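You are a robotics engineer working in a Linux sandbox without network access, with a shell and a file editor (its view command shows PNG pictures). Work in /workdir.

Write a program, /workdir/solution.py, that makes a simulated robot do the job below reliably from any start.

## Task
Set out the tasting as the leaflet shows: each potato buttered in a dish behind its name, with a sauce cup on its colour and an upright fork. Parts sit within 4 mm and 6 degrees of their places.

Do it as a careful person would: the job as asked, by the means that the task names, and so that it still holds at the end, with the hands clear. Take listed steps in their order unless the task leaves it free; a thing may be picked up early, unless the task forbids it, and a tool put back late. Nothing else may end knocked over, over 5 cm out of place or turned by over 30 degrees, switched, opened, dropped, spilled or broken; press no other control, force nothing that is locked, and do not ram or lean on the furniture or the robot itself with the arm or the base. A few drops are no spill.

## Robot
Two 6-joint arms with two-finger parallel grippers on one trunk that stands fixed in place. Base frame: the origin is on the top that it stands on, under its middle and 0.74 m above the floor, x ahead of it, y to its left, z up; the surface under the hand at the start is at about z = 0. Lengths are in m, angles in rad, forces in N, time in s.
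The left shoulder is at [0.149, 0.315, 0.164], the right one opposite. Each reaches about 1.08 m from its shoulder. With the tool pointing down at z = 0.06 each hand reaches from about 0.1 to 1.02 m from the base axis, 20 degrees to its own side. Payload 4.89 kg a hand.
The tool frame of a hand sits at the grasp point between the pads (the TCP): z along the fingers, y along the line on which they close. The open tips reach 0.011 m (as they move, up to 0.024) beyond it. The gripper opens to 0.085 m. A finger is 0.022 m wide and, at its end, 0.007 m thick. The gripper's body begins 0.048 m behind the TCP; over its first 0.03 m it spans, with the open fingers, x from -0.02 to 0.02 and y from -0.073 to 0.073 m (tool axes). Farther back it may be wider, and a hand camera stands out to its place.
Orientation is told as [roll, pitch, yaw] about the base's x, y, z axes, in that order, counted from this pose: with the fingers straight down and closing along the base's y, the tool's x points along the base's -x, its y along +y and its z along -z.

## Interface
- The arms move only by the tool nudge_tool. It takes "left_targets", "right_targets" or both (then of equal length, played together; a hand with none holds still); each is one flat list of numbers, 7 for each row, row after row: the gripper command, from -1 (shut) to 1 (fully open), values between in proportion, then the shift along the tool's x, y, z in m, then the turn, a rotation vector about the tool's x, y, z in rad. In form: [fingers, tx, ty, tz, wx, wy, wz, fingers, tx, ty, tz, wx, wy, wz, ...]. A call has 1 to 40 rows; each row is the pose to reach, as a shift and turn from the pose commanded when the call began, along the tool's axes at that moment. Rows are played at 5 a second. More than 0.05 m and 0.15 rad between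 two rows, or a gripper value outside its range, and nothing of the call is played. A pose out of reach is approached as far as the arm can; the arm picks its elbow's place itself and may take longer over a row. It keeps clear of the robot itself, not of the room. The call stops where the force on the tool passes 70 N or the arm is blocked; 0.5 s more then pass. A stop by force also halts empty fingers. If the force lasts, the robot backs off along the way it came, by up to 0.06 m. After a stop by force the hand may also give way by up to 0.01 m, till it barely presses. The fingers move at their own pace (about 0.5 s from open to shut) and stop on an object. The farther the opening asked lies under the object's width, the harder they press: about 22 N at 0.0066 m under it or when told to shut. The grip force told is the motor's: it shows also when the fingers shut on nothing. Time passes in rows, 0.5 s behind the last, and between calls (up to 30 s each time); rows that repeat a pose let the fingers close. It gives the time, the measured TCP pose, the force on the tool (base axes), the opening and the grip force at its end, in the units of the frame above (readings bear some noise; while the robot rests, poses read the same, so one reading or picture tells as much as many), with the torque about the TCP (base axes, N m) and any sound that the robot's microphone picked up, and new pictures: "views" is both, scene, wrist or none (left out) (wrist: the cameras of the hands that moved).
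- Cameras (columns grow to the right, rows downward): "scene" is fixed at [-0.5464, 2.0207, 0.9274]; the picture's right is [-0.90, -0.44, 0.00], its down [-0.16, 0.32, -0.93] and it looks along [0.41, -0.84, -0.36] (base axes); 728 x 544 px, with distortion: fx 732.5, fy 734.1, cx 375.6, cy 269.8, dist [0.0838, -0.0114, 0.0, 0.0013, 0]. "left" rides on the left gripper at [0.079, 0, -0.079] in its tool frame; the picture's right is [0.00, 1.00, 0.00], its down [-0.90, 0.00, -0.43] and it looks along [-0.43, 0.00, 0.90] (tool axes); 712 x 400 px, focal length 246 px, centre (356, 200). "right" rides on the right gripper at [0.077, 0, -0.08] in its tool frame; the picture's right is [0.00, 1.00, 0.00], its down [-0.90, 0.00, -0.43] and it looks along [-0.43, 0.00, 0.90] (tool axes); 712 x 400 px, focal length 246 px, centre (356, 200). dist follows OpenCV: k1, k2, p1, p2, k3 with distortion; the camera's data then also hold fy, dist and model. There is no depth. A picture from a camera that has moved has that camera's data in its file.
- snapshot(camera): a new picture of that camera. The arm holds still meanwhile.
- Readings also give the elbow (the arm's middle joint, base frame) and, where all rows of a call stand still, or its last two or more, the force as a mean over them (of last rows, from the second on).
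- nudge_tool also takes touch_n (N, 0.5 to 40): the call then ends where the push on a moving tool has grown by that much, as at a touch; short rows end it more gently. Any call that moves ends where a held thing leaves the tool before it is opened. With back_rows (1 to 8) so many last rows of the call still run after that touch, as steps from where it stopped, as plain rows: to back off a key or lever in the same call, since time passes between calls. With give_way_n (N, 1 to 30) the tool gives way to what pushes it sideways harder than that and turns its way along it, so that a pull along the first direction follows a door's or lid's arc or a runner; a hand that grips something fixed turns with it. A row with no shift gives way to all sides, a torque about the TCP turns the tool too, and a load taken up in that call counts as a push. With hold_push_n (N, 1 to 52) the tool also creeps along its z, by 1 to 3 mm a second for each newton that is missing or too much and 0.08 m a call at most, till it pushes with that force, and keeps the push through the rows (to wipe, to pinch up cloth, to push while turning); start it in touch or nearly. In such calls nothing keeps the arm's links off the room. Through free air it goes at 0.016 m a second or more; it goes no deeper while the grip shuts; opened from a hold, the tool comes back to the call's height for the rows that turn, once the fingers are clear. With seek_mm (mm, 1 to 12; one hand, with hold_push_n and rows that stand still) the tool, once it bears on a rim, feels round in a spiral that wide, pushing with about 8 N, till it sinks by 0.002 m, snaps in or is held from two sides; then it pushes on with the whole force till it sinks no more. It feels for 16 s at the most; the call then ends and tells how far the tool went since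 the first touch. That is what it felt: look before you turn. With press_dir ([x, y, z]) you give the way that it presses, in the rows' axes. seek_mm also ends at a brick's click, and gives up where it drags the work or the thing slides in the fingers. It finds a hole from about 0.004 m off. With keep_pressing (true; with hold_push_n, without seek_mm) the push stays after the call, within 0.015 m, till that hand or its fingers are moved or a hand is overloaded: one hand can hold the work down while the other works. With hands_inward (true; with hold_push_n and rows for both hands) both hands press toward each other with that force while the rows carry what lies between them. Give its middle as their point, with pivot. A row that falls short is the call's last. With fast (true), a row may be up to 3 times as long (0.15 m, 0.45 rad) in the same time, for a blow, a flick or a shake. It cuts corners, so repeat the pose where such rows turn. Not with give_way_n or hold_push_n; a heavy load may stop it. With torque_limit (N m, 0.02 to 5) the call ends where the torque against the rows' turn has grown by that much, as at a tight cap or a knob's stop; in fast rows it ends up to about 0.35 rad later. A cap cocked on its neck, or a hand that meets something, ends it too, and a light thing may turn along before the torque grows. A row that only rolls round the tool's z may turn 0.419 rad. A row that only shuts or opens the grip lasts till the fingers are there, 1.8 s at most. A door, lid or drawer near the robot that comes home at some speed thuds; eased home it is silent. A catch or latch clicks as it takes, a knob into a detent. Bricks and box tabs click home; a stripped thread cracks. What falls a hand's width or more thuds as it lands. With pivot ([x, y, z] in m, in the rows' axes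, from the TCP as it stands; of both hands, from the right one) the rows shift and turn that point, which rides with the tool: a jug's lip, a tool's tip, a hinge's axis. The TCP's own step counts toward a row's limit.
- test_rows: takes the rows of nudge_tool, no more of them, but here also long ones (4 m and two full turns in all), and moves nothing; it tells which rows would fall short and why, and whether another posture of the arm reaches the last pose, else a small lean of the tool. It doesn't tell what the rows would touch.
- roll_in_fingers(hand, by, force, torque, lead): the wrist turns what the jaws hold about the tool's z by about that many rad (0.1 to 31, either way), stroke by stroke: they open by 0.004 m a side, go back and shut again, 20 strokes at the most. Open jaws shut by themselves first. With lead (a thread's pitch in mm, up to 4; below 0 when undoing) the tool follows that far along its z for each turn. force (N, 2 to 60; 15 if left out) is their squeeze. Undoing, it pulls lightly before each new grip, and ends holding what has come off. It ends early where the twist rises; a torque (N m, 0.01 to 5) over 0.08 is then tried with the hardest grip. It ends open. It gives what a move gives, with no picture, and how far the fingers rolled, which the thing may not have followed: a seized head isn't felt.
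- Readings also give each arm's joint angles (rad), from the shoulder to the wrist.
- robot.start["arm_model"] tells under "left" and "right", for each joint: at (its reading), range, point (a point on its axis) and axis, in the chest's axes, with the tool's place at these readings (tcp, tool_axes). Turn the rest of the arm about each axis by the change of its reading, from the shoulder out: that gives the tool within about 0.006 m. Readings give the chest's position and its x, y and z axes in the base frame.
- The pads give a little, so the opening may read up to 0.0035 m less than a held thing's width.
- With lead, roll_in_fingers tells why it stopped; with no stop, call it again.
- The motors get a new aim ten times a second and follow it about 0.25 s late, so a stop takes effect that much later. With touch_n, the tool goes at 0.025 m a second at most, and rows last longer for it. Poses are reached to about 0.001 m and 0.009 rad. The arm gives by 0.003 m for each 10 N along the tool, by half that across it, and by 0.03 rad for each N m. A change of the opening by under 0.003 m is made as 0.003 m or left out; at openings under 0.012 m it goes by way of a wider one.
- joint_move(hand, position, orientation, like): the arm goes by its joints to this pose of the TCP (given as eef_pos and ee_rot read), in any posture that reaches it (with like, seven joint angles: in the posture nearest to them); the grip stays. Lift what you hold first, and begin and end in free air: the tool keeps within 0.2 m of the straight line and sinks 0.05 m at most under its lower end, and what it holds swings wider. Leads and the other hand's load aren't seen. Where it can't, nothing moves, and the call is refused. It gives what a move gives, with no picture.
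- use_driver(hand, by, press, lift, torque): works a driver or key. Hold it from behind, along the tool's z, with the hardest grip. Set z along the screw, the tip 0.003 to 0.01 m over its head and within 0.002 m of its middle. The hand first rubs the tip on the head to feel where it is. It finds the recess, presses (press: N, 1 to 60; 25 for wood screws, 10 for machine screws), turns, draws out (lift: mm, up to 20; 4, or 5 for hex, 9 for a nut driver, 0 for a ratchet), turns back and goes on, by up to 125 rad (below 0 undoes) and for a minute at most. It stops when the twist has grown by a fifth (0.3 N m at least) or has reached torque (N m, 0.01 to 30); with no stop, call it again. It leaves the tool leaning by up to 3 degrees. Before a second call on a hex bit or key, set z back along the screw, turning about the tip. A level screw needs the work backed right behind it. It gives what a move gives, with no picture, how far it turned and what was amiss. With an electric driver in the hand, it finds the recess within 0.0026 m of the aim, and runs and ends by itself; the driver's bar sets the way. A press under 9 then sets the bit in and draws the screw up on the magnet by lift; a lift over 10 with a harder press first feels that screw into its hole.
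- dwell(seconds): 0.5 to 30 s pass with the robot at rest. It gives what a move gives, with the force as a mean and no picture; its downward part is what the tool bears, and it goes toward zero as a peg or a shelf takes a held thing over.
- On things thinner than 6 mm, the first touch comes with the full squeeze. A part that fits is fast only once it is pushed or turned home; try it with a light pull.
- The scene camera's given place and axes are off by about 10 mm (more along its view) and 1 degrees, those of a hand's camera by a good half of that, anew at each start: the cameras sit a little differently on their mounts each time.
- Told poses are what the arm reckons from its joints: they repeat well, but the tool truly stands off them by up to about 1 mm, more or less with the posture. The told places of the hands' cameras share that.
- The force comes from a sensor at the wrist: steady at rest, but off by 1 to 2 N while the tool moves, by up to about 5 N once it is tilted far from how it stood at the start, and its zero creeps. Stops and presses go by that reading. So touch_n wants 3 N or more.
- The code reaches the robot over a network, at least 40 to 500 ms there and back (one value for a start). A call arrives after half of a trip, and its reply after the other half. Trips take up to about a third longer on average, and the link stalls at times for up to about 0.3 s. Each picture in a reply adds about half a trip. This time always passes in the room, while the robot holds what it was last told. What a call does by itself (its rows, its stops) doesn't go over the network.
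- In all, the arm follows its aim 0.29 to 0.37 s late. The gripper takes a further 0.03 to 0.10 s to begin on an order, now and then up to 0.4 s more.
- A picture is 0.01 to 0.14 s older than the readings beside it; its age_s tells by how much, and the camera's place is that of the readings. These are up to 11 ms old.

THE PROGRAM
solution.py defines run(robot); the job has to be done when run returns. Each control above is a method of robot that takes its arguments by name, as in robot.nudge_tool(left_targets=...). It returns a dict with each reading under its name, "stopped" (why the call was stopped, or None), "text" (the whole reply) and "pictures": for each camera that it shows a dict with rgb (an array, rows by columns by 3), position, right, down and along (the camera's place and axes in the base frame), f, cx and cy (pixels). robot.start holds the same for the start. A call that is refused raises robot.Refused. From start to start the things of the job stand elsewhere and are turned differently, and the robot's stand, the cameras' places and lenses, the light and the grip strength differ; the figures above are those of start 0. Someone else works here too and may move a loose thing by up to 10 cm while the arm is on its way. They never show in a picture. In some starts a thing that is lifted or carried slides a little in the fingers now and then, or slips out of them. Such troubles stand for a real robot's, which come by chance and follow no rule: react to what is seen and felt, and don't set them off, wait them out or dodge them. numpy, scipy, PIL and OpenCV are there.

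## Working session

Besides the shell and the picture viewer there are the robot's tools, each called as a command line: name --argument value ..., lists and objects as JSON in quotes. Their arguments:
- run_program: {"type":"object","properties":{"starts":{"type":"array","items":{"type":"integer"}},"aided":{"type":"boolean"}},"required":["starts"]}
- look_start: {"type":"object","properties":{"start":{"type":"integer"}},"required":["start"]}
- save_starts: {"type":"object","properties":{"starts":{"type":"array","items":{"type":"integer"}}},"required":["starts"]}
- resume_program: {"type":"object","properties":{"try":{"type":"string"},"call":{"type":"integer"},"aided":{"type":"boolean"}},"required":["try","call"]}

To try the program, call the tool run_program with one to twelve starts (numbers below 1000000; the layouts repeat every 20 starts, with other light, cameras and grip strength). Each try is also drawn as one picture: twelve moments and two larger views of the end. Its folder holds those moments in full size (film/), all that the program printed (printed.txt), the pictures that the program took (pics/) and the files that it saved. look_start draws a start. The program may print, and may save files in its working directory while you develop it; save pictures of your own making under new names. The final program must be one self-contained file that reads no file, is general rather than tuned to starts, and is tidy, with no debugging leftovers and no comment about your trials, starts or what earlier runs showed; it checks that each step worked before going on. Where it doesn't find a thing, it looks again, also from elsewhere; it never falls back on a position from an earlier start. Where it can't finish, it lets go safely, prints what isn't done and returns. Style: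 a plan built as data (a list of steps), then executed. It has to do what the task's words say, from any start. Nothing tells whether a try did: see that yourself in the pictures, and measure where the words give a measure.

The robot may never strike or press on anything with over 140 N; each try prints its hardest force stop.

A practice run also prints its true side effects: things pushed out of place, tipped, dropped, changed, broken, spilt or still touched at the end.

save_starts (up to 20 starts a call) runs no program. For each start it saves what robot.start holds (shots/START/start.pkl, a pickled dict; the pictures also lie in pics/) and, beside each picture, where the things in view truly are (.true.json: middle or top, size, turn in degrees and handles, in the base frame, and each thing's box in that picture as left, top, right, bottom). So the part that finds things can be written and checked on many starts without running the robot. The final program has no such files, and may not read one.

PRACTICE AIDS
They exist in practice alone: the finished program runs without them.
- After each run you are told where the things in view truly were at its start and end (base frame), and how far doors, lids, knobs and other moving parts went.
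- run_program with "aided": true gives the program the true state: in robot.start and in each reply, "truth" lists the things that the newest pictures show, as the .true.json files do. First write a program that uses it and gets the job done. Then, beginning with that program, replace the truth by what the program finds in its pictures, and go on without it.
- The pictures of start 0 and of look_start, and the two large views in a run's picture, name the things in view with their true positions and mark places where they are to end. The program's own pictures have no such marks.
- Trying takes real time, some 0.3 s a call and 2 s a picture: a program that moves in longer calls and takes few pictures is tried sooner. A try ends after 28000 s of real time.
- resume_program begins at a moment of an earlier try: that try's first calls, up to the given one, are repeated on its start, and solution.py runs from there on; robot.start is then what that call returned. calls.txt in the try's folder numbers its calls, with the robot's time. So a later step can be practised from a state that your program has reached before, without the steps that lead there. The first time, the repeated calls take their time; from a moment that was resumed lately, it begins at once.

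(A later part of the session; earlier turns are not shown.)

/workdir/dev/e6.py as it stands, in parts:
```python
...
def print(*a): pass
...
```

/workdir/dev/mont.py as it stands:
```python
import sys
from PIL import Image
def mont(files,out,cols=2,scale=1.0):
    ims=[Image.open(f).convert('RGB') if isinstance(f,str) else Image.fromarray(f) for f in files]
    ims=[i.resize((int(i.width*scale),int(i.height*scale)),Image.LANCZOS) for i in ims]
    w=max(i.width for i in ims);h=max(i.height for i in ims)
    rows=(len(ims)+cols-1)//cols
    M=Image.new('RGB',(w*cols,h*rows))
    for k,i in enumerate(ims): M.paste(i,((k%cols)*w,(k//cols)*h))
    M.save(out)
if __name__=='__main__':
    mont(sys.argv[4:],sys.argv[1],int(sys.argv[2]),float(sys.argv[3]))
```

```bash
cd /workdir && ls -la . src dev runs && cat src/a_geometry.py src/b_things.py
```

```text
.:
total 40
drwxr-xr-x  8 agent agent 4096 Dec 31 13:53 .
drwxr-xr-x 22 root  root  4096 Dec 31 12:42 ..
drwxr-xr-x  2 agent agent 4096 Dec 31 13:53 dev
drwxr-xr-x  2 agent agent 4096 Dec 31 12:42 pics
drwxr-xr-x 13 agent agent 4096 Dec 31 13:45 runs
drwxr-xr-x 22 agent agent 4096 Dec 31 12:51 shots
-rw-r--r--  1 agent agent 4166 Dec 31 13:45 solution.py
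drwxr-xr-x  2 agent agent 4096 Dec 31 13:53 src
drwxr-xr-x  3 agent agent 4096 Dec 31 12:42 start0

dev:
total 6516
drwxr-xr-x 2 agent agent    4096 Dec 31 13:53 .
drwxr-xr-x 8 agent agent    4096 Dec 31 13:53 ..
-rw-r--r-- 1 agent agent    3472 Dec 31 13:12 ba.py
-rw-r--r-- 1 agent agent     491 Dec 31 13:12 cal0.pkl
-rw-r--r-- 1 agent agent     819 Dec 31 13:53 cal1.pkl
-rw-r--r-- 1 agent agent    1002 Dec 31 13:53 common.py
-rw-r--r-- 1 agent agent    1667 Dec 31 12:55 e1.py
-rw-r--r-- 1 agent agent    1700 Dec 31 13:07 e2.py
-rw-r--r-- 1 agent agent    3312 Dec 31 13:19 e3.py
-rw-r--r-- 1 agent agent    2190 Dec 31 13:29 e4.py
-rw-r--r-- 1 agent agent    1572 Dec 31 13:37 e5.py
-rw-r--r-- 1 agent agent    1918 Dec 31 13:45 e6.py
-rw-r--r-- 1 agent agent    2248 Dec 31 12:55 lib0.py
-rw-r--r-- 1 agent agent 1732418 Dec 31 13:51 m1.png
-rw-r--r-- 1 agent agent 4869562 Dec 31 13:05 m2.png
-rw-r--r-- 1 agent agent     570 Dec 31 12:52 mont.py
-rw-r--r-- 1 agent agent     648 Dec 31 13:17 t1.py
-rw-r--r-- 1 agent agent    1461 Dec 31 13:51 t2.py
-rw-r--r-- 1 agent agent    1414 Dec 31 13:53 t3.py

runs:
total 52
drwxr-xr-x 13 agent agent 4096 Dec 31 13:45 .
drwxr-xr-x  8 agent agent 4096 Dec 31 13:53 ..
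drwxr-xr-x  3 agent agent 4096 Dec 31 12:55 002_start4
drwxr-xr-x  4 agent agent 4096 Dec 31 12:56 003_start0
drwxr-xr-x  4 agent agent 4096 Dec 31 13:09 004_start0
drwxr-xr-x  4 agent agent 4096 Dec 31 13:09 004_start2
drwxr-xr-x  4 agent agent 4096 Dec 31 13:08 004_start9
drwxr-xr-x  4 agent agent 4096 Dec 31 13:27 005_start2
drwxr-xr-x  4 agent agent 4096 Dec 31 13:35 006_start2
drwxr-xr-x  4 agent agent 4096 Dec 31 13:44 007_start2
drwxr-xr-x  4 agent agent 4096 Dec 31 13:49 008_start1
drwxr-xr-x  4 agent agent 4096 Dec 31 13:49 008_start3
drwxr-xr-x  4 agent agent 4096 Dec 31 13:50 008_start4

src:
total 36
drwxr-xr-x 2 agent agent  4096 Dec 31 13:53 .
drwxr-xr-x 8 agent agent  4096 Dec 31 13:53 ..
-rw-r--r-- 1 agent agent  5384 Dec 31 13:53 a_geometry.py
-rw-r--r-- 1 agent agent  2198 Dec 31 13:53 b_things.py
-rw-r--r-- 1 agent agent 15412 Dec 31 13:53 c_vision.py
"""Sets out the potato tasting: dishes, potatoes, butter, sauce cups and forks.

Both hand cameras are first calibrated on the board. Every part is then found by fitting
its shape to the edges in their pictures, carried to its place, and looked at again there.
Poses are 4 x 4 matrices. A thing's frame has its origin under its middle, z up and x along
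its length; the board's x points from the names to the fork holes.
"""
import itertools
from dataclasses import dataclass, field
from functools import cached_property

import cv2
import numpy as np
from scipy.optimize import least_squares
from scipy.spatial import ConvexHull
from scipy.spatial.transform import Rotation

# ---------------------------------------------------------------------------- poses


def frame(place=(0, 0, 0), turn=(0, 0, 0)):
    """The pose with this position and rotation vector."""
    pose = np.eye(4)
    pose[:3, :3] = cv2.Rodrigues(np.array(turn, float))[0]
    pose[:3, 3] = place
    return pose


def upright(x, y, z, yaw=0.0):
    return frame((x, y, z), (0, 0, yaw))


def shifted(pose, by):
    return frame(by) @ pose


def raised(pose, height):
    return shifted(pose, (0, 0, height))


def inverse(pose):
    return np.linalg.inv(pose)


def apply(pose, points):
    return np.asarray(points) @ pose[:3, :3].T + pose[:3, 3]


def turn_of(pose):
    return Rotation.from_matrix(pose[:3, :3]).as_rotvec()


def yaw_of(pose):
    return np.arctan2(pose[1, 0], pose[0, 0])


def lean_of(pose):
    return np.arccos(np.clip(pose[2, 2], -1, 1))


def apart(a, b):
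    """The level distance between two poses."""
    return np.linalg.norm(a[:2, 3] - b[:2, 3])


def unit(vectors):
    return vectors / np.maximum(np.linalg.norm(vectors, axis=-1, keepdims=True), 1e-12)


def between(a, b, step, turn_step):
    """Evenly spaced poses on the straight way from a (left out) to b."""
    way, turn = b[:3, 3] - a[:3, 3], turn_of(inverse(a) @ b)
    count = int(max(np.linalg.norm(way) / step, np.linalg.norm(turn) / turn_step)) + 1
    return [shifted(a @ frame(turn=turn * k / count), way * k / count)
            for k in range(1, count + 1)]


def tool_pose(place, yaw=0.0, tilt=0.0):
    """Fingers down, then tilted about their closing line so that the camera rises."""
    return frame(place, (0, 0, yaw)) @ frame(turn=(0, np.pi + tilt, 0))


# ---------------------------------------------------------------------------- shapes


def ring(half_x, half_y, z, power=2.0, count=48):
    """Points round a superellipse at height z."""
    angle = np.linspace(0, 2 * np.pi, count, endpoint=False)
    cos, sin = np.cos(angle), np.sin(angle)
    radius = (abs(cos) ** power + abs(sin) ** power) ** (-1 / power)
    return np.c_[half_x * radius * cos, half_y * radius * sin, np.full(count, z)]


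def box(xs, ys, zs):
    return np.array(list(itertools.product(xs, ys, zs)), float)


def along_polygon(corners, lengths, count):
    """Evenly spread points on a closed polygon, and the side that each lies on."""
    ends = np.cumsum(lengths)
    at = (np.arange(count) + 0.5) / count * ends[-1]
    side = np.searchsorted(ends, at)
    rest = ((ends[side] - at) / lengths[side])[:, None]
    return corners[side] * rest + np.roll(corners, -1, 0)[side] * (1 - rest), side


class Solid:
    """A convex body. `rim` is the sharp edge round its top, where it has one."""

    def __init__(self, *points, rim=None):
        self.points = np.vstack(points)
        self.rim = rim
        self.middle = (self.points.min(0) + self.points.max(0)) / 2
        self.radius = np.linalg.norm(self.points - self.middle, axis=1).max()
        self.faces = np.unique(ConvexHull(self.points).equations.round(5), axis=0)

    def distance(self, points):
        """How far the nearest of these points is outside; below zero inside."""
        rough = np.linalg.norm(points - self.middle, axis=1) - self.radius
        near = points[rough < 0.03]
        if not len(near):
            return rough.min()
        return (near @ self.faces[:, :3].T + self.faces[:, 3]).max(1).min()

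    def outline(self, view, pose, count):
        """Points of the body on its outline in the picture, and the outward normals there."""
        pixels = view.project(apply(pose, self.points))
        hull = cv2.convexHull(pixels.astype(np.float32), returnPoints=False)[:, 0]
        return self._trace(self.points[hull], pixels[hull], count)

    def edges(self, view, pose, count):
        """The outline, and that part of the rim which shows inside it."""
        points, normals = self.outline(view, pose, count)
        if self.rim is None or apply(inverse(pose), view.eye)[2] < self.rim[0, 2]:
            return points, normals
        rim, across = self._trace(self.rim, view.project(apply(pose, self.rim)), count)
        offsets = view.project(apply(pose, rim))[:, None] - view.project(apply(pose, points))
        inside = (offsets * normals).sum(2).max(1) < -2.5
        return np.vstack([points, rim[inside]]), np.vstack([normals, across[inside]])

    @staticmethod
    def _trace(corners, pixels, count):
        sides = np.roll(pixels, -1, 0) - pixels
        points, side = along_polygon(corners, np.linalg.norm(sides, axis=1) + 1e-9, count)
        normals = unit(sides[side] @ [[0, -1], [1, 0]])
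        outward = np.sign(((pixels[side] - pixels.mean(0)) * normals).sum())
        return points, normals * outward


def potato_body():
    levels = np.sin(np.linspace(-1.35, 1.35, 11))
    girths = (1 - abs(levels) ** 3.0) ** (1 / 3.0)
    return Solid(*[ring(0.038 * g, 0.0218 * g, 0.0175 + 0.0179 * z, 2.5, 32)
                   for z, g in zip(levels, girths)])


DISH_RIM = ring(0.0485, 0.029, 0.0165, 3.0)
CUP_RIM = ring(0.0206, 0.0206, 0.0338)
BUTTER_RIM = box((-0.0085, 0.0085), (-0.0085, 0.0085), [0.017])[[0, 1, 3, 2]]
BODIES = dict(dish=Solid(DISH_RIM, ring(0.044, 0.025, 0, 3.0), rim=DISH_RIM),
  potato=potato_body(), butter=Solid(BUTTER_RIM, BUTTER_RIM * [1, 1, 0], rim=BUTTER_RIM),
  cup=Solid(CUP_RIM, ring(0.017, 0.017, 0), rim=CUP_RIM),
  fork=Solid(ring(0.006, 0.006, 0.016, count=16), ring(0.006, 0.006, 0.049, count=16)))

# Hue from and to (degrees), and saturation from and to, under white light.
COLOURS = {
    "white": (0, 360, -1.0, 0.25),
    "orange": (12, 38, 0.35, 2.0),
    "green": (70, 150, 0.2, 2.0),
    "pink": (310, 348, 0.3, 2.0),
    "russet": (14, 34, 0.35, 2.0),
    "red": (-15, 11, 0.4, 2.0),
    "gold": (37, 58, 0.45, 2.0),
    "purple": (250, 305, 0.3, 2.0),
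    "yellow": (38, 68, 0.2, 0.8),
    "brown": (-5, 30, 0.25, 2.0),
}

BOARD_TOP = 0.024
COLUMNS = (0.126, 0.042, -0.042, -0.126)
SAUCES = ("orange", "white", "green", "pink")
HOLE_X, HOLE_RADIUS = 0.097, 0.0066
SPOT_X, SPOT_Z, SPOT_RADIUS, WELL_RADIUS = -0.060, 0.0163, 0.016, 0.0195


def tip_length(opening):
    """How far the fingertips reach beyond the TCP; they swing forward as they close."""
    return np.sqrt(0.057 ** 2 - (opening / 2 - 0.0055) ** 2) - 0.0324


def hand_pieces(opening):
    """The gripper as convex pieces in the tool frame, each given by eight corners."""
    tip, pad = tip_length(opening), opening / 2
    sections = [(0.011, pad, pad + 0.007, tip),
                (0.011, pad, pad + 0.015, tip - 0.038),
                (0.018, pad, pad + 0.024, tip - 0.044),
                (0.02, pad - 0.004, pad + 0.036, tip - 0.06),
                (0.02, 0.0, 0.073, -0.085)]
    cuts = [box((-x, x), (inner, outer), [z]) for x, inner, outer, z in sections]
    finger = [np.vstack(pair) for pair in zip(cuts, cuts[1:])]
    return finger + [piece * [1, -1, 1] for piece in finger]
```

```bash
cd /workdir && cat src/c_vision.py dev/common.py dev/t3.py
```

```text
# ---------------------------------------------------------------------------- pictures

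DIRECTIONS = 12


def sample(image, pixels):
    """The image's values at these places, of any array shape; zero outside."""
    grid = pixels.reshape(len(pixels), -1, 2).astype(np.float32)
    values = cv2.remap(image, grid, None, cv2.INTER_LINEAR)
    return values.reshape(pixels.shape[:-1] + image.shape[2:])


def direction_index(normals):
    angle = np.arctan2(normals[:, 1], normals[:, 0])
    return np.round(angle / np.pi * DIRECTIONS).astype(int) % DIRECTIONS


@dataclass
class Camera:
    """What is learnt about a hand's camera: how it sits on its mount, and its white."""
    mount: np.ndarray = field(default_factory=frame)
    white: np.ndarray = field(default_factory=lambda: np.ones(3))


class View:
    """One picture of a hand's camera."""

    def __init__(self, picture, camera, tool, opening):
        self.rgb = np.asarray(picture["rgb"], np.float32) / 255
        self.camera, self.tool, self.opening = camera, tool, opening
        self.focal = picture["f"]
        self.centre = np.array([picture["cx"], picture["cy"]]) - 0.5
        axes = np.array([picture["right"], picture["down"], picture["along"]]).T
        self.told = frame(picture["position"], Rotation.from_matrix(axes).as_rotvec())
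        self.likenesses = {}

    @property
    def pose(self):
        return self.told @ self.camera.mount

    @property
    def eye(self):
        return self.pose[:3, 3]

    def project(self, points):
        pose = self.pose
        local = (points - pose[:3, 3]) @ pose[:3, :3]
        return local[..., :2] / np.maximum(local[..., 2:], 0.005) * self.focal + self.centre

    def on_level(self, pixel, z):
        """Where the ray through a pixel meets the level z."""
        ray = self.pose[:3, :3] @ np.r_[(pixel - self.centre) / self.focal, 1]
        return self.eye + ray * (z - self.eye[2]) / ray[2]

    def mask(self, bodies, grow=0):
        """One where any of these convex point sets shows, grown by some pixels."""
        mask = np.zeros(self.rgb.shape[:2], np.float32)
        for points in bodies:
            hull = cv2.convexHull(self.project(points).round().astype(np.int32))
            cv2.fillConvexPoly(mask, hull, 1.0)
        return cv2.dilate(mask, np.ones((2 * grow + 1,) * 2, np.uint8))

    def free(self, covers=()):
        """One where neither the fingers nor these bodies are in the way."""
        hand = [apply(self.tool, piece) for piece in hand_pieces(self.opening)]
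        free = 1 - self.mask(hand + list(covers), grow=3)
        free[:3] = free[-3:] = free[:, :3] = free[:, -3:] = 0
        return free

    def likeness(self, colour):
        """How well each pixel fits a named colour, from 0 to 1."""
        if colour not in self.likenesses:
            balanced = cv2.GaussianBlur(self.rgb, (0, 0), 1.0) / self.camera.white
            hue, saturation, value = cv2.split(
                cv2.cvtColor(balanced.astype(np.float32), cv2.COLOR_RGB2HSV))
            first, last, least, most = COLOURS[colour]
            off = abs((hue - (first + last) / 2 + 180) % 360 - 180) - (last - first) / 2
            pale = np.maximum(least - saturation, saturation - most)
            self.likenesses[colour] = (np.clip(1 - off / 6, 0, 1) * np.clip(1 - pale / 0.1, 0, 1)
                                       * np.clip(value / 0.06, 0, 1))
        return self.likenesses[colour]

    @cached_property
    def slopes(self):
        """The colour's change to the right and downward, without that of soft shading."""
        lab = cv2.cvtColor(self.rgb, cv2.COLOR_RGB2Lab)
        sharp = cv2.GaussianBlur(lab, (0, 0), 0.8) - cv2.GaussianBlur(lab, (0, 0), 5.0)
        return (cv2.Sobel(sharp, -1, 1, 0, scale=1 / 8), cv2.Sobel(sharp, -1, 0, 1, scale=1 / 8))

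    @cached_property
    def grain(self):
        return max(float(np.median(np.linalg.norm(self.slopes[0], axis=2))), 0.15)

    def edge_strength(self, right, down, normal_x, normal_y):
        """How much more these slopes run along the normal than across it, in grains."""
        along = np.linalg.norm(right * normal_x + down * normal_y, axis=-1)
        across = np.linalg.norm(down * normal_x - right * normal_y, axis=-1)
        return np.maximum(along - 1.5 * across, 0) / self.grain

    @cached_property
    def edge_maps(self):
        """For each direction, how surely an edge runs that way near each pixel."""
        maps = []
        for angle in np.arange(DIRECTIONS) * np.pi / DIRECTIONS:
            strength = self.edge_strength(*self.slopes, float(np.cos(angle)), float(np.sin(angle)))
            sure = cv2.GaussianBlur(sureness(strength), (0, 0), 0.8)
            maps.append(cv2.dilate(sure, np.ones((3, 3), np.uint8)))
        return np.array(maps)

    def nearest_edges(self, pixels, normals, reach):
        """Along each normal: how far off the best edge within reach is, and how sure it is."""
        steps = np.arange(-reach - 0.5, reach + 0.75, 0.5)
        sideways = (normals @ [[0, 1], [-1, 0]])[:, None, None] * np.array([[-1.2], [0], [1.2]])
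        grid = (pixels[:, None] + normals[:, None] * steps[:, None])[:, :, None] + sideways
        right, down = (sample(slope, grid).mean(2) for slope in self.slopes)
        normal_x, normal_y = normals.T[:, :, None, None]
        slope = np.linalg.norm(right * normal_x + down * normal_y, axis=2)
        before, here, after = slope[:, :-2], slope[:, 1:-1], slope[:, 2:]
        peaks = (here >= before) & (here > after)
        strength = self.edge_strength(right, down, normal_x, normal_y)[:, 1:-1] * peaks
        best = (np.sqrt(strength) * np.exp(-(steps[1:-1] / reach) ** 2)).argmax(1)
        pick = np.arange(len(pixels)), best
        bend = np.minimum((before - 2 * here + after)[pick], -1e-6)
        offsets = steps[1:-1][best] + np.clip(0.25 * (before - after)[pick] / bend, -0.25, 0.25)
        return offsets, sureness(strength[pick])


def sureness(strength):
    return strength ** 2 / (strength ** 2 + 2.0)


# ---------------------------------------------------------------------------- fitting


def align(trace, spreads, reaches):
    """Finds the parameters that lay a model's edges on those in the pictures.

    trace(parameters) yields, for each picture, the view, the edge points' normals and a
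    function that gives their pixels for any parameters. The parameters are expected to lie
    about `spreads` from zero; `reaches` is how far each round looks, in pixels.
    """
    spreads = np.asarray(spreads, float)
    scaled = np.zeros(len(spreads))
    for reach in reaches:
        now = scaled * spreads
        slopes, offsets, weights = [], [], []
        for view, normals, pixels_at in trace(now):
            if len(normals):
                pixels = pixels_at(now)
                offset, sure = view.nearest_edges(pixels, normals, reach)
                slopes.append(np.array([((pixels_at(now + nudge) - pixels) * normals).sum(1)
                                        for nudge in np.diag(spreads) / 100]).T * 100)
                offsets.append(offset)
                weights.append(sure)
        if not slopes:
            break
        slopes, offsets, weights = (np.concatenate(v) for v in (slopes, offsets, weights))
        change = np.zeros(len(spreads))
        for tolerance in reach * np.array([1, 0.5, 0.3, 0.25]):
            trust = weights / (1 + ((offsets - slopes @ change) / tolerance) ** 2) ** 2
            weighted = slopes.T * trust
            change = np.linalg.solve(weighted @ slopes + np.eye(len(spreads)),
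                                     weighted @ offsets - scaled)
        scaled += change
    return scaled * spreads


def fit(body, pose, sights, spreads, axes=None, reaches=(5, 4, 3, 2, 2)):
    """Refines a body's pose in (view, free mask) pairs: three shifts, then three turns."""
    pivot = frame(apply(pose, body.middle), (0, 0, 0) if axes is None else turn_of(axes))
    local = inverse(pivot) @ pose

    def moved(change):
        return pivot @ frame(change[:3], change[3:]) @ local

    def trace(change):
        for view, free in sights:
            points, normals = body.edges(view, moved(change), 80)
            seen = sample(free, view.project(apply(moved(change), points))) > 0.99
            yield view, normals[seen], lambda c: view.project(apply(moved(c), points[seen]))

    return moved(align(trace, spreads, reaches))


def inner_points(body, outline):
    return body.middle + (outline - body.middle) * 0.85


def agreement(body, colour, pose, view, free):
    """How well a picture bears out a body of this colour at this pose, from 0 to 1."""
    points, normals = body.outline(view, pose, 80)
    pixels = view.project(apply(pose, points))
    seen = sample(free, pixels) > 0.99
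    if seen.mean() < 0.25:
        return 0.0
    offsets, sure = view.nearest_edges(pixels[seen], normals[seen], 2.5)
    edges = np.mean(sure * np.exp(-(offsets / 1.5) ** 2))
    inner = view.project(apply(pose, inner_points(body, points[seen])))
    tint = min(1.0, sample(view.likeness(colour), inner).mean() / 0.6)
    return float(edges * tint * min(1.0, 0.6 + 0.6 * seen.mean()))


def lookup(image, pixels, *layer):
    columns = np.clip(pixels[..., 0].round().astype(int), 0, image.shape[-1] - 1)
    rows = np.clip(pixels[..., 1].round().astype(int), 0, image.shape[-2] - 1)
    return image[(*layer, rows, columns)]


TILE = 0.04


def search(body, colour, guesses, view, free, most):
    """Slides each guessed pose over a tile round it; gives the best poses that stand apart."""
    steps = np.arange(-TILE / 2, TILE / 2 + 0.001, 0.002)
    shifts = box(steps, steps, [0])
    likeness = view.likeness(colour)
    found = []
    for guess in guesses:
        points, normals = body.outline(view, guess, 36)
        pixels = view.project(apply(guess, points) + shifts[:, None])
        inner = view.project(apply(guess, inner_points(body, points[::2])) + shifts[:, None])
        seen = lookup(free, pixels)
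        edges = (lookup(view.edge_maps, pixels, direction_index(normals)) * seen).sum(1)
        tint = (lookup(likeness, inner) * seen[:, ::2]).sum(1) / (seen[:, ::2].sum(1) + 1)
        scores = edges / np.maximum(seen.sum(1), 27) * np.minimum(1, tint / 0.6)
        found.append((scores.max(), shifted(guess, shifts[scores.argmax()])))
    best = []
    for score, pose in sorted(found, key=lambda item: -item[0]):
        if score < 0.2 or len(best) == most:
            break
        if all(apart(pose, other) > 0.008 for other in best):
            best.append(pose)
    return best


# ---------------------------------------------------------------------------- the board


def spot_middles(view, colour):
    """The middles, in pixels, of patches that could be the board's spot of this colour."""
    patches = (view.likeness(colour) > 0.5).astype(np.uint8)
    _, _, stats, middles = cv2.connectedComponentsWithStats(
        cv2.morphologyEx(patches, cv2.MORPH_OPEN, np.ones((3, 3), np.uint8)))
    for area, middle in zip(stats[1:, cv2.CC_STAT_AREA], middles[1:]):
        spot = view.project(view.on_level(middle, SPOT_Z) + ring(SPOT_RADIUS, SPOT_RADIUS, 0))
        if area > 60 and 0.5 * area < cv2.contourArea(spot.astype(np.float32)) < 2 * area:
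            yield middle


def board_marks(view, board, free):
    """Points on the edges of the board's holes and spots that show, with their normals."""
    eye = apply(inverse(board), view.eye)
    points, tangents = [], []
    for y in COLUMNS:
        hole = ring(HOLE_RADIUS, HOLE_RADIUS, BOARD_TOP, count=20)
        spot = ring(SPOT_RADIUS, SPOT_RADIUS, SPOT_Z, count=28)
        sight = eye - [SPOT_X, y, 0] - spot
        at_top = spot + sight * (BOARD_TOP - SPOT_Z) / sight[:, 2:]
        spot = spot[np.linalg.norm(at_top[:, :2], axis=1) < WELL_RADIUS - 0.001]
        for x, circle in ((HOLE_X, hole), (SPOT_X, spot)):
            points.append(circle + [x, y, 0])
            tangents.append(np.cross([0, 0, 0.01], circle))
    points, tangents = np.vstack(points), np.vstack(tangents)
    pixels = view.project(apply(board, points))
    normals = unit((view.project(apply(board, points + tangents)) - pixels) @ [[0, 1], [-1, 0]])
    seen = sample(free, pixels) > 0.99
    return points[seen], normals[seen]


def board_agreement(view, board, free):
    """How well a picture bears out the board's pose; None where too little of it shows."""
    points, normals = board_marks(view, board, free)
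    if len(points) < 12:
        return None
    offsets, sure = view.nearest_edges(view.project(apply(board, points)), normals, 3)
    return float(np.mean(sure * np.exp(-(offsets / 2) ** 2)))


def fit_board(board, sights, spreads, reaches):
    """Refines the board's pose; six more spreads also refine the camera's mount."""
    camera = sights[0][0].camera
    mount = camera.mount

    def moved(change):
        if len(change) > 6:
            camera.mount = mount @ frame(change[6:9], change[9:])
        return board @ frame(change[:3], change[3:6])

    def trace(change):
        for view, free in sights:
            points, normals = board_marks(view, moved(change), free)
            yield view, normals, lambda c: view.project(apply(moved(c), points))

    return moved(align(trace, spreads, reaches))


def spot_board(view, free):
    """The board as it appears in one picture, found by its green and pink spots, or None."""
    green_y, pink_y = (COLUMNS[SAUCES.index(colour)] for colour in ("green", "pink"))
    best, best_score = None, 0.5
    for pixels in itertools.product(spot_middles(view, "green"), spot_middles(view, "pink")):
        green, pink = (view.on_level(pixel, SPOT_Z) for pixel in pixels)
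        scale = (green_y - pink_y) / np.linalg.norm(green - pink)
        if not 0.8 < scale < 1.25:
            continue
        yaw = np.arctan2(pink[0] - green[0], green[1] - pink[1])
        for size, turn in itertools.product((scale, 1.0), (0, -0.04, 0.04)):
            guess = (upright(*(view.eye + (green - view.eye) * size), yaw + turn)
                     @ frame((-SPOT_X, -green_y, -SPOT_Z)))
            board = fit_board(guess, [(view, free)], [0.01] * 3 + [0.02, 0.02, 0.05],
                              (8, 6, 4, 3, 2))
            score = board_agreement(view, board, free) or 0
            if score > best_score:
                best, best_score = board, score
    return best


def calibrate(views, boards):
    """Sets the camera's mount so that the board, as each view shows it, lies in one place."""
    camera = views[0].camera
    corners = box((SPOT_X, HOLE_X), (COLUMNS[0], COLUMNS[-1]), [BOARD_TOP])
    seen = [view.project(apply(board, corners)) for view, board in zip(views, boards)]

    def misfit(values):
        camera.mount = frame(values[3:6], values[6:])
        points = apply(upright(*values[:2], 0, values[2]), corners)
        return np.r_[np.ravel([view.project(points) for view in views]) - np.ravel(seen),
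                     values[3:] / 0.02]

    start = np.r_[boards[0][:2, 3], yaw_of(boards[0]), np.zeros(6)]
    values = least_squares(misfit, start, loss="soft_l1", x_scale=0.01).x
    camera.mount = frame(values[3:6], values[6:])
    spreads = [0.005, 0.005, 0, 0, 0, 0.02] + [0.005] * 3 + [0.02] * 3
    return fit_board(upright(*values[:2], 0, values[2]),
                     [(view, view.free()) for view in views], spreads, (4, 3, 2, 2, 2))


import pickle,glob,time,sys
import numpy as np
from mont import mont
np.set_printoptions(precision=2,suppress=True,linewidth=170)
for f in sorted(glob.glob('/workdir/src/[a-z]_*.py')): exec(compile(open(f).read(),f,'exec'))
def oldview(l,cam):
    T=np.eye(4);T[:3,:3]=l['R'];T[:3,3]=l['p']; return View(l['pic'],cam,T,l['open'])
def draw(view,items,free=None,crop=None,z=3,gain=1.0):
    im=np.clip(view.rgb*255*gain,0,255).astype(np.uint8)
    if free is not None:
        e=cv2.Canny((free*255).astype(np.uint8),10,20)>0; im[e]=(0,80,255)
    im=cv2.resize(im,None,fx=z,fy=z,interpolation=cv2.INTER_CUBIC)
    for pts,col in items:
        for u,v in (view.project(pts)+.5)*z-.5: cv2.circle(im,(int(round(u)),int(round(v))),1 if z>1 else 0,col,-1)
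    if crop is not None:
        c=(view.project(np.array(crop[0]))*z).astype(int); r=int(crop[1]*z)
        im=cv2.getRectSubPix(im,(2*r,2*r),(float(c[0]),float(c[1])))
    return im
def mountvec(c): return np.r_[c.mount[:3,3],turn_of(c.mount)]*1000
from common import *
out={}
for run in ('004_start0','004_start2'):
    L=pickle.load(open(f'runs/{run}/log.pkl','rb'))
    for side in('left','right'):
      for sel in ([0,2,4,6],[0,1,2,3,4,5,6]):
        cam=Camera(); t=time.time()
        V=[oldview(l,cam) for l in L if l['side']==side and l['tag']=='board']; V=[V[i] for i in sel]
        Bs=[spot_board(v,v.free()) for v in V]
        V=[v for v,b in zip(V,Bs) if b is not None]; Bs=[b for b in Bs if b is not None]
        B=calibrate(V,Bs)
        print(run,side,len(V),mountvec(cam),B[:2,3]*1000,round(np.degrees(yaw_of(B)),2),np.array([board_agreement(v,B,v.free()) for v in V]),round(time.time()-t,1))
      out[run,side]=cam.mount
      R=[]
      for v in V:
        b=fit_board(B,[(v,v.free())],[.001]*3+[.003]*3,(2,2))
        p,n=board_marks(v,b,v.free()); px=v.project(apply(b,p)); o,s=v.nearest_edges(px,n,2)
        hole=p[:,0]>0; c=np.c_[np.where(hole,HOLE_X,SPOT_X),np.array(COLUMNS)[abs(p[:,1:2]-COLUMNS).argmin(1)],p[:,2]]; rad=unit(p-c)
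        D=[rad*hole[:,None],rad*~hole[:,None],np.outer(hole,[1,0,0]),np.outer(~hole,[0,0,1])]
        J=np.array([((v.project(apply(b,p+d*.001))-px)*n).sum(1) for d in D]).T
        k=(s>.7)&(abs(o)<1.2); R.append(np.c_[J,o][k])
      R=np.vstack(R); x=np.linalg.lstsq(R[:,:4],R[:,4])[0]; print('   hole r, spot r, hole x, spot z',x,np.std(R[:,4]-R[:,:4]@x))
pickle.dump(out,open('dev/cal1.pkl','wb'))
```

```bash
cd /workdir && cat dev/lib0.py dev/e3.py dev/mont.py
```

```text
import numpy as np, pickle, time, os
from scipy.spatial.transform import Rotation as Rot
R0=np.diag([-1.,1.,-1.])
def rpy(r=0,p=0,y=0): return Rot.from_euler('xyz',[r,p,y]).as_matrix()@R0
LOG=[]
class Arm:
    def __init__(s,robot,side):
        s.r=robot; s.side=side; s.grip=1.0; s.take(robot.start); s.cp=s.p.copy(); s.cR=s.R.copy()
    def take(s,o):
        s.o=o; s.p=np.array(o[s.side+'_eef_pos']); s.R=rpy(*o[s.side+'_ee_rot'])
        s.F=np.array(o[s.side+'_ft_force']); s.open=o[s.side+'_opening']; s.gf=o[s.side+'_grasp_force']
    def rows(s,way,step=0.045,turn=0.14):
        rows=[]; p,R=s.cp,s.cR
        for q,Q in way:
            q=np.array(q,float); Q=R if Q is None else Q
            w=Rot.from_matrix(R.T@Q).as_rotvec()
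            n=max(1,int(np.ceil(max(np.linalg.norm(q-p)/step,np.linalg.norm(w)/turn))))
            for k in range(1,n+1): rows.append((p+(q-p)*k/n,R@Rot.from_rotvec(w*k/n).as_matrix()))
            p,R=q,Q
        return rows
    def flat(s,rows):
        return [float(v) for p,R in rows for v in [s.grip,*(s.cR.T@(p-s.cp)),*Rot.from_matrix(s.cR.T@R).as_rotvec()]]
    def go(s,*way,step=0.045,opening=None,**kw):
        if opening is not None: s.grip=float(np.clip(opening/0.085*2-1,-1,1))
        rows=s.rows(way,step)
        while rows:
            part,rows=rows[:40],rows[40:]
            o=s.r.nudge_tool(**{s.side+'_targets':s.flat(part)},**kw); s.take(o)
            s.cp,s.cR=part[-1]
            e=s.p-s.cp; er=Rot.from_matrix(s.R@s.cR.T).as_rotvec()
            print(s.side,'t',o['clock'],'to',np.round(s.cp,4),'err',np.round(e*1000,1),np.round(er,3),'F',s.F,'op',s.open,s.gf,o['stopped'])
            if o['stopped'] or np.linalg.norm(e)>0.005:
                print(o['text']); s.cp,s.cR=s.p.copy(),s.R.copy(); return False
        return True
    def test(s,*way):
        o=s.r.test_rows(**{s.side+'_targets':s.flat([(np.array(p,float),R) for p,R in way])})
        return o
    def snap(s,tag=''):
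        o=s.r.snapshot(camera=s.side)
        LOG.append(dict(tag=tag,side=s.side,pic=o['pictures'][s.side],p=s.p,R=s.R,open=s.open,truth=o.get('truth'),keys={k:v for k,v in o.items() if k not in('pictures','truth')}))
        return o
def dump(): pickle.dump(LOG,open('log.pkl','wb'))
import builtins
_f=open('out.txt','w')
def print(*a): builtins.print(*a,file=_f,flush=True)
def tip(o): return 0.011+np.sqrt(0.057**2-(o/2-0.0055)**2)-0.0434
def run(robot):
    L=Arm(robot,'left'); R=Arm(robot,'right')
    B=np.array([0.351,0.0153]); by=np.radians(2.0)
    def bp(a,b): return B+np.array([a*np.cos(by)-b*np.sin(by),a*np.sin(by)+b*np.cos(by)])
    cols=[.126,.042,-.042,-.126]
    def move(A,tag,xy,yaw,z0,goal,z1,w,low,tilt,gyaw=0,squeeze=0.01,clear=0.02,lift=0.07,rel=0.008,mid=None):
        Q=rpy(0,tilt,np.radians(yaw)+gyaw); Q2=rpy(0,tilt,by+gyaw)
        h=low+0.011*abs(np.sin(tilt)); mid=h+0.004 if mid is None else mid
        def tcp(xy,z,Q): return np.array([*xy,z+mid])-Q[:,2]*(tip(w)-(mid-h)/np.cos(tilt))
        p=tcp(xy,z0,Q); q=tcp(goal,z1,Q2); up=np.array([0,0,1.])
        print('==',tag)
        A.go(([*A.cp[:2],max(A.cp[2],p[2]+lift)],None),(p+up*lift,Q),opening=w+clear); A.snap(tag+' over')
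        if not A.go((p,Q),step=0.02): return
        A.snap(tag+' at')
        for s in ([0.0,0.004,squeeze] if squeeze>0.0041 and tag.endswith('0') else [squeeze]): A.go((p,Q),opening=w-s)
        A.go((p+up*lift,Q),step=0.02)
        A.go(([*q[:2],p[2]+lift],Q2),(q+up*0.03,Q2),step=0.03); A.snap(tag+' held')
        A.go((q-up*0.012,Q2),step=0.002,touch_n=3); print('touch at',A.p[2]-q[2]+z1)
        A.snap(tag+' down')
        A.go((A.cp,None),opening=w+rel)
        A.go((A.cp+up*0.07,None),step=0.02); o=A.snap(tag+' after')
        for t in o['truth']:
            if np.linalg.norm(np.array(t['centre'][:2])-goal)<0.02: print('   goal',goal,t)
    try:
        L.go(([0.42,0.35,0.3],rpy(0,0,0)))
        R.go(([0.42,-0.35,0.3],rpy(0,0,0)))
        for k,(x,y,yaw,t) in enumerate([(0.263,0.282,2,0),(0.399,0.282,-1,0),(0.263,0.372,-3,0.35),(0.399,0.372,2,0.35)]):
            move(L,f'dish{k}',(x,y),yaw,0.004,bp(.025,cols[3-k]),0.019,0.058,0.007,t)
        L.go(([0.38,0.35,0.2],rpy(0,0,0)))
        for k,(x,y,yaw,t,s) in enumerate([(0.413,-0.283,2,0,0.01),(0.301,-0.278,-5,0,0.004),(0.41,-0.365,0,0,0.002),(0.298,-0.36,-7,0.2,0.004)]):
            move(R,f'potato{k}',(x,y),yaw,0.004,bp(.025,cols[k]),0.022,0.044,0.016,t,squeeze=s)
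        for k,(x,y,yaw,t,g,s) in enumerate([(0.257,-0.44,1,0.4,0,0.01),(0.313,-0.442,-6,0.0,1.57,0.004),(0.369,-0.444,-1,0,0,0.002),(0.425,-0.446,3,0,0,0.004)]):
            move(R,f'butter{k}',(x,y),yaw,0.004,bp(.025,cols[k]),0.047,0.017,0.009,t,g,squeeze=s,lift=0.09,rel=0.006)
        R.go(([0.38,-0.3,0.2],rpy(0,0,0)))
        for k,(x,y,t) in [(1,(0.439,0.452,0)),(3,(0.367,0.452,0.3)),(0,(0.295,0.452,0.3)),(2,(0.223,0.452,0.55))]:
            move(L,f'cup{k}',(x,y),0,0.004,bp(-.06,cols[k]),0.016,0.041,0.016,t,mid=0.03)
        L.go(([0.3,0.1,0.2],None),([0.38,0.45,0.2],rpy(0,0,0)))
        F=[(0.2015,-0.268),(0.2,-0.312),(0.198,-0.356),(0.1965,-0.400)]
        for f in F+[(0.18,-0.42),(0.18,-0.46),(0.18,-0.36)]:
            for t in (0.5,0.65,0.8,1.0):
                Q=rpy(0,t,1.57)
                print(f,t,R.test(([0.3,-0.25,0.2],Q),([*f,0.13],Q),([*f,0.05],Q))['text'][:130])
        for k,f in enumerate(F):
            move(R,f'fork{k}',f,-2,0.008,bp(.097,cols[3-k]),0.004,0.012,0.024,0.8,1.5708,mid=0.042,lift=0.09)
        R.go(([0.38,0,0.2],None),([0.38,0,0.2],rpy(0,0.3,0))); R.snap('end')
    finally: dump()
import sys
from PIL import Image
def mont(files,out,cols=2,scale=1.0):
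    ims=[Image.open(f).convert('RGB') if isinstance(f,str) else Image.fromarray(f) for f in files]
    ims=[i.resize((int(i.width*scale),int(i.height*scale)),Image.LANCZOS) for i in ims]
    w=max(i.width for i in ims);h=max(i.height for i in ims)
    rows=(len(ims)+cols-1)//cols
    M=Image.new('RGB',(w*cols,h*rows))
    for k,i in enumerate(ims): M.paste(i,((k%cols)*w,(k//cols)*h))
    M.save(out)
if __name__=='__main__':
    mont(sys.argv[4:],sys.argv[1],int(sys.argv[2]),float(sys.argv[3]))
```

View /workdir/start0/pics/000_scene.png

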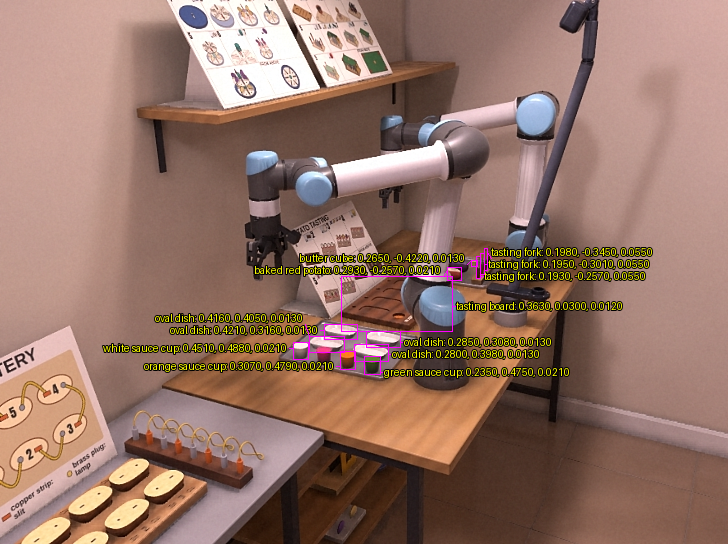

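```bash
cd /workdir && cat > dev/v1.py <<'E'
from common import *
L=pickle.load(open('runs/005_start2/log.pkl','rb'))
d={l['tag']:l for l in L}
print(list(d))
mont([np.asarray(d[t]['pic']['rgb'],np.uint8) for t in ['dish1 over','dish1 after','potato1 over','potato1 after','butter2 over','butter2 after','cup1 over','end']],'dev/m1.png',2,1.0)
print(d['end']['truth'])
E
python dev/v1.py; ls runs/005_start2 runs/005_start2/film
```

```text
['dish0 over', 'dish0 at', 'dish0 held', 'dish0 down', 'dish0 after', 'dish1 over', 'dish1 at', 'dish1 held', 'dish1 down', 'dish1 after', 'dish2 over', 'dish2 at', 'dish2 held', 'dish2 down', 'dish2 after', 'dish3 over', 'dish3 at', 'dish3 held', 'dish3 down', 'dish3 after', 'potato0 over', 'potato0 at', 'potato0 held', 'potato0 down', 'potato0 after', 'potato1 over', 'potato1 at', 'potato1 held', 'potato1 down', 'potato1 after', 'potato2 over', 'potato2 at', 'potato2 held', 'potato2 down', 'potato2 after', 'potato3 over', 'potato3 at', 'potato3 held', 'potato3 down', 'potato3 after', 'butter0 over', 'butter0 at', 'butter0 held', 'butter0 down', 'butter0 after', 'butter1 over', 'butter1 at', 'butter1 held', 'butter1 down', 'butter1 after', 'butter2 over', 'butter2 at', 'butter2 held', 'butter2 down', 'butter2 after', 'butter3 over', 'butter3 at', 'butter3 held', 'butter3 down', 'butter3 after', 'cup1 over', 'cup1 at', 'cup1 held', 'cup1 down', 'cup1 after', 'cup3 over', 'cup3 at', 'cup3 held', 'cup3 down', 'cup3 after', 'cup0 over', 'cup0 at', 'cup0 held', 'cup0 down', 'cup0 after', 'cup2 over', 'cup2 at', 'cup2 held', 'cup2 down', 'cup2 after', 'fork0 over', 'fork0 at', 'fork0 held', 'fork0 down', 'fork0 after', 'fork1 over', 'fork1 at', 'fork1 held', 'fork1 down', 'fork1 after', 'fork2 over', 'fork2 at', 'fork2 held', 'fork2 down', 'fork2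 after', 'fork3 over', 'fork3 at', 'fork3 held', 'fork3 down', 'fork3 after', 'end']
[{'name': 'tasting board', 'centre': [0.351, 0.015, 0.012], 'size': [0.35, 0.235, 0.024], 'yaw': -88.0, 'tilt': 0, 'foot_top_z': [0.0, 0.024]}, {'name': 'oval dish', 'centre': [0.38, -0.11, 0.029], 'size': [0.058, 0.097, 0.017], 'yaw': -88.0, 'tilt': 0, 'foot_top_z': [0.02, 0.037]}, {'name': 'baked russet potato', 'centre': [0.372, 0.142, 0.042], 'size': [0.076, 0.044, 0.035], 'yaw': 2.0, 'tilt': 0, 'foot_top_z': [0.025, 0.06]}, {'name': 'butter cube', 'centre': [0.373, 0.142, 0.062], 'size': [0.017, 0.017, 0.017], 'yaw': -88.0, 'tilt': 0, 'foot_top_z': [0.053, 0.07]}, {'name': 'orange sauce cup', 'centre': [0.286, 0.138, 0.033], 'size': [0.041, 0.041, 0.034], 'yaw': -89.0, 'tilt': 0, 'foot_top_z': [0.016, 0.05]}, {'name': 'tasting fork', 'centre': [0.453, -0.107, 0.055], 'size': [0.013, 0.012, 0.094], 'yaw': -89.0, 'tilt': 0, 'foot_top_z': [0.008, 0.102]}, {'name': 'oval dish', 'centre': [0.373, 0.058, 0.029], 'size': [0.058, 0.097, 0.017], 'yaw': -88.0, 'tilt': 0, 'foot_top_z': [0.02, 0.037]}, {'name': 'baked red potato', 'centre': [0.374, 0.058, 0.042], 'size': [0.076, 0.044, 0.035], 'yaw': 1.0, 'tilt': 0, 'foot_top_z': [0.025, 0.06]}, {'name': 'butter cube', 'centre': [0.374, 0.058, 0.062], 'size': [0.017, 0.017, 0.017], 'yaw': -88.0, 'tilt': 0, 'foot_top_z': [0.053, 0.07]}, {'name': 'white sauce cup', 'centre': [0.289, 0.055, 0.033], 'size': [0.041, 0.041, 0.034], 'yaw': -88.0, 'tilt': 0, 'foot_top_z': [0.016, 0.05]}, {'name': 'tasting fork', 'centre': [0.449, -0.023, 0.055], 'size': [0.013, 0.012, 0.094], 'yaw': -81.0, 'tilt': 0, 'foot_top_z': [0.008, 0.102]}, {'name': 'oval dish', 'centre': [0.377, -0.027, 0.029], 'size': [0.058, 0.097, 0.017], 'yaw': -88.0, 'tilt': 0, 'foot_top_z':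 [0.02, 0.037]}, {'name': 'baked gold potato', 'centre': [0.376, -0.026, 0.042], 'size': [0.077, 0.044, 0.035], 'yaw': 1.0, 'tilt': 0, 'foot_top_z': [0.025, 0.06]}, {'name': 'butter cube', 'centre': [0.369, -0.444, 0.013], 'size': [0.017, 0.017, 0.017], 'yaw': -91.0, 'tilt': 0, 'foot_top_z': [0.004, 0.021]}, {'name': 'green sauce cup', 'centre': [0.293, -0.029, 0.033], 'size': [0.041, 0.041, 0.034], 'yaw': -94.0, 'tilt': 0, 'foot_top_z': [0.016, 0.05]}, {'name': 'tasting fork', 'centre': [0.446, 0.061, 0.055], 'size': [0.013, 0.012, 0.094], 'yaw': -89.0, 'tilt': 0, 'foot_top_z': [0.008, 0.102]}]
runs/005_start2:
calls.txt
film
film.png
log.pkl
out.txt
pics
printed.txt
solution.py

runs/005_start2/film:
00_0s.png
01_26s.png
02_52s.png
03_78s.png
04_104s.png
05_136s.png
06_163s.png
07_208s.png
08_260s.png
09_327s.png
10_403s.png
11_481s.png
```

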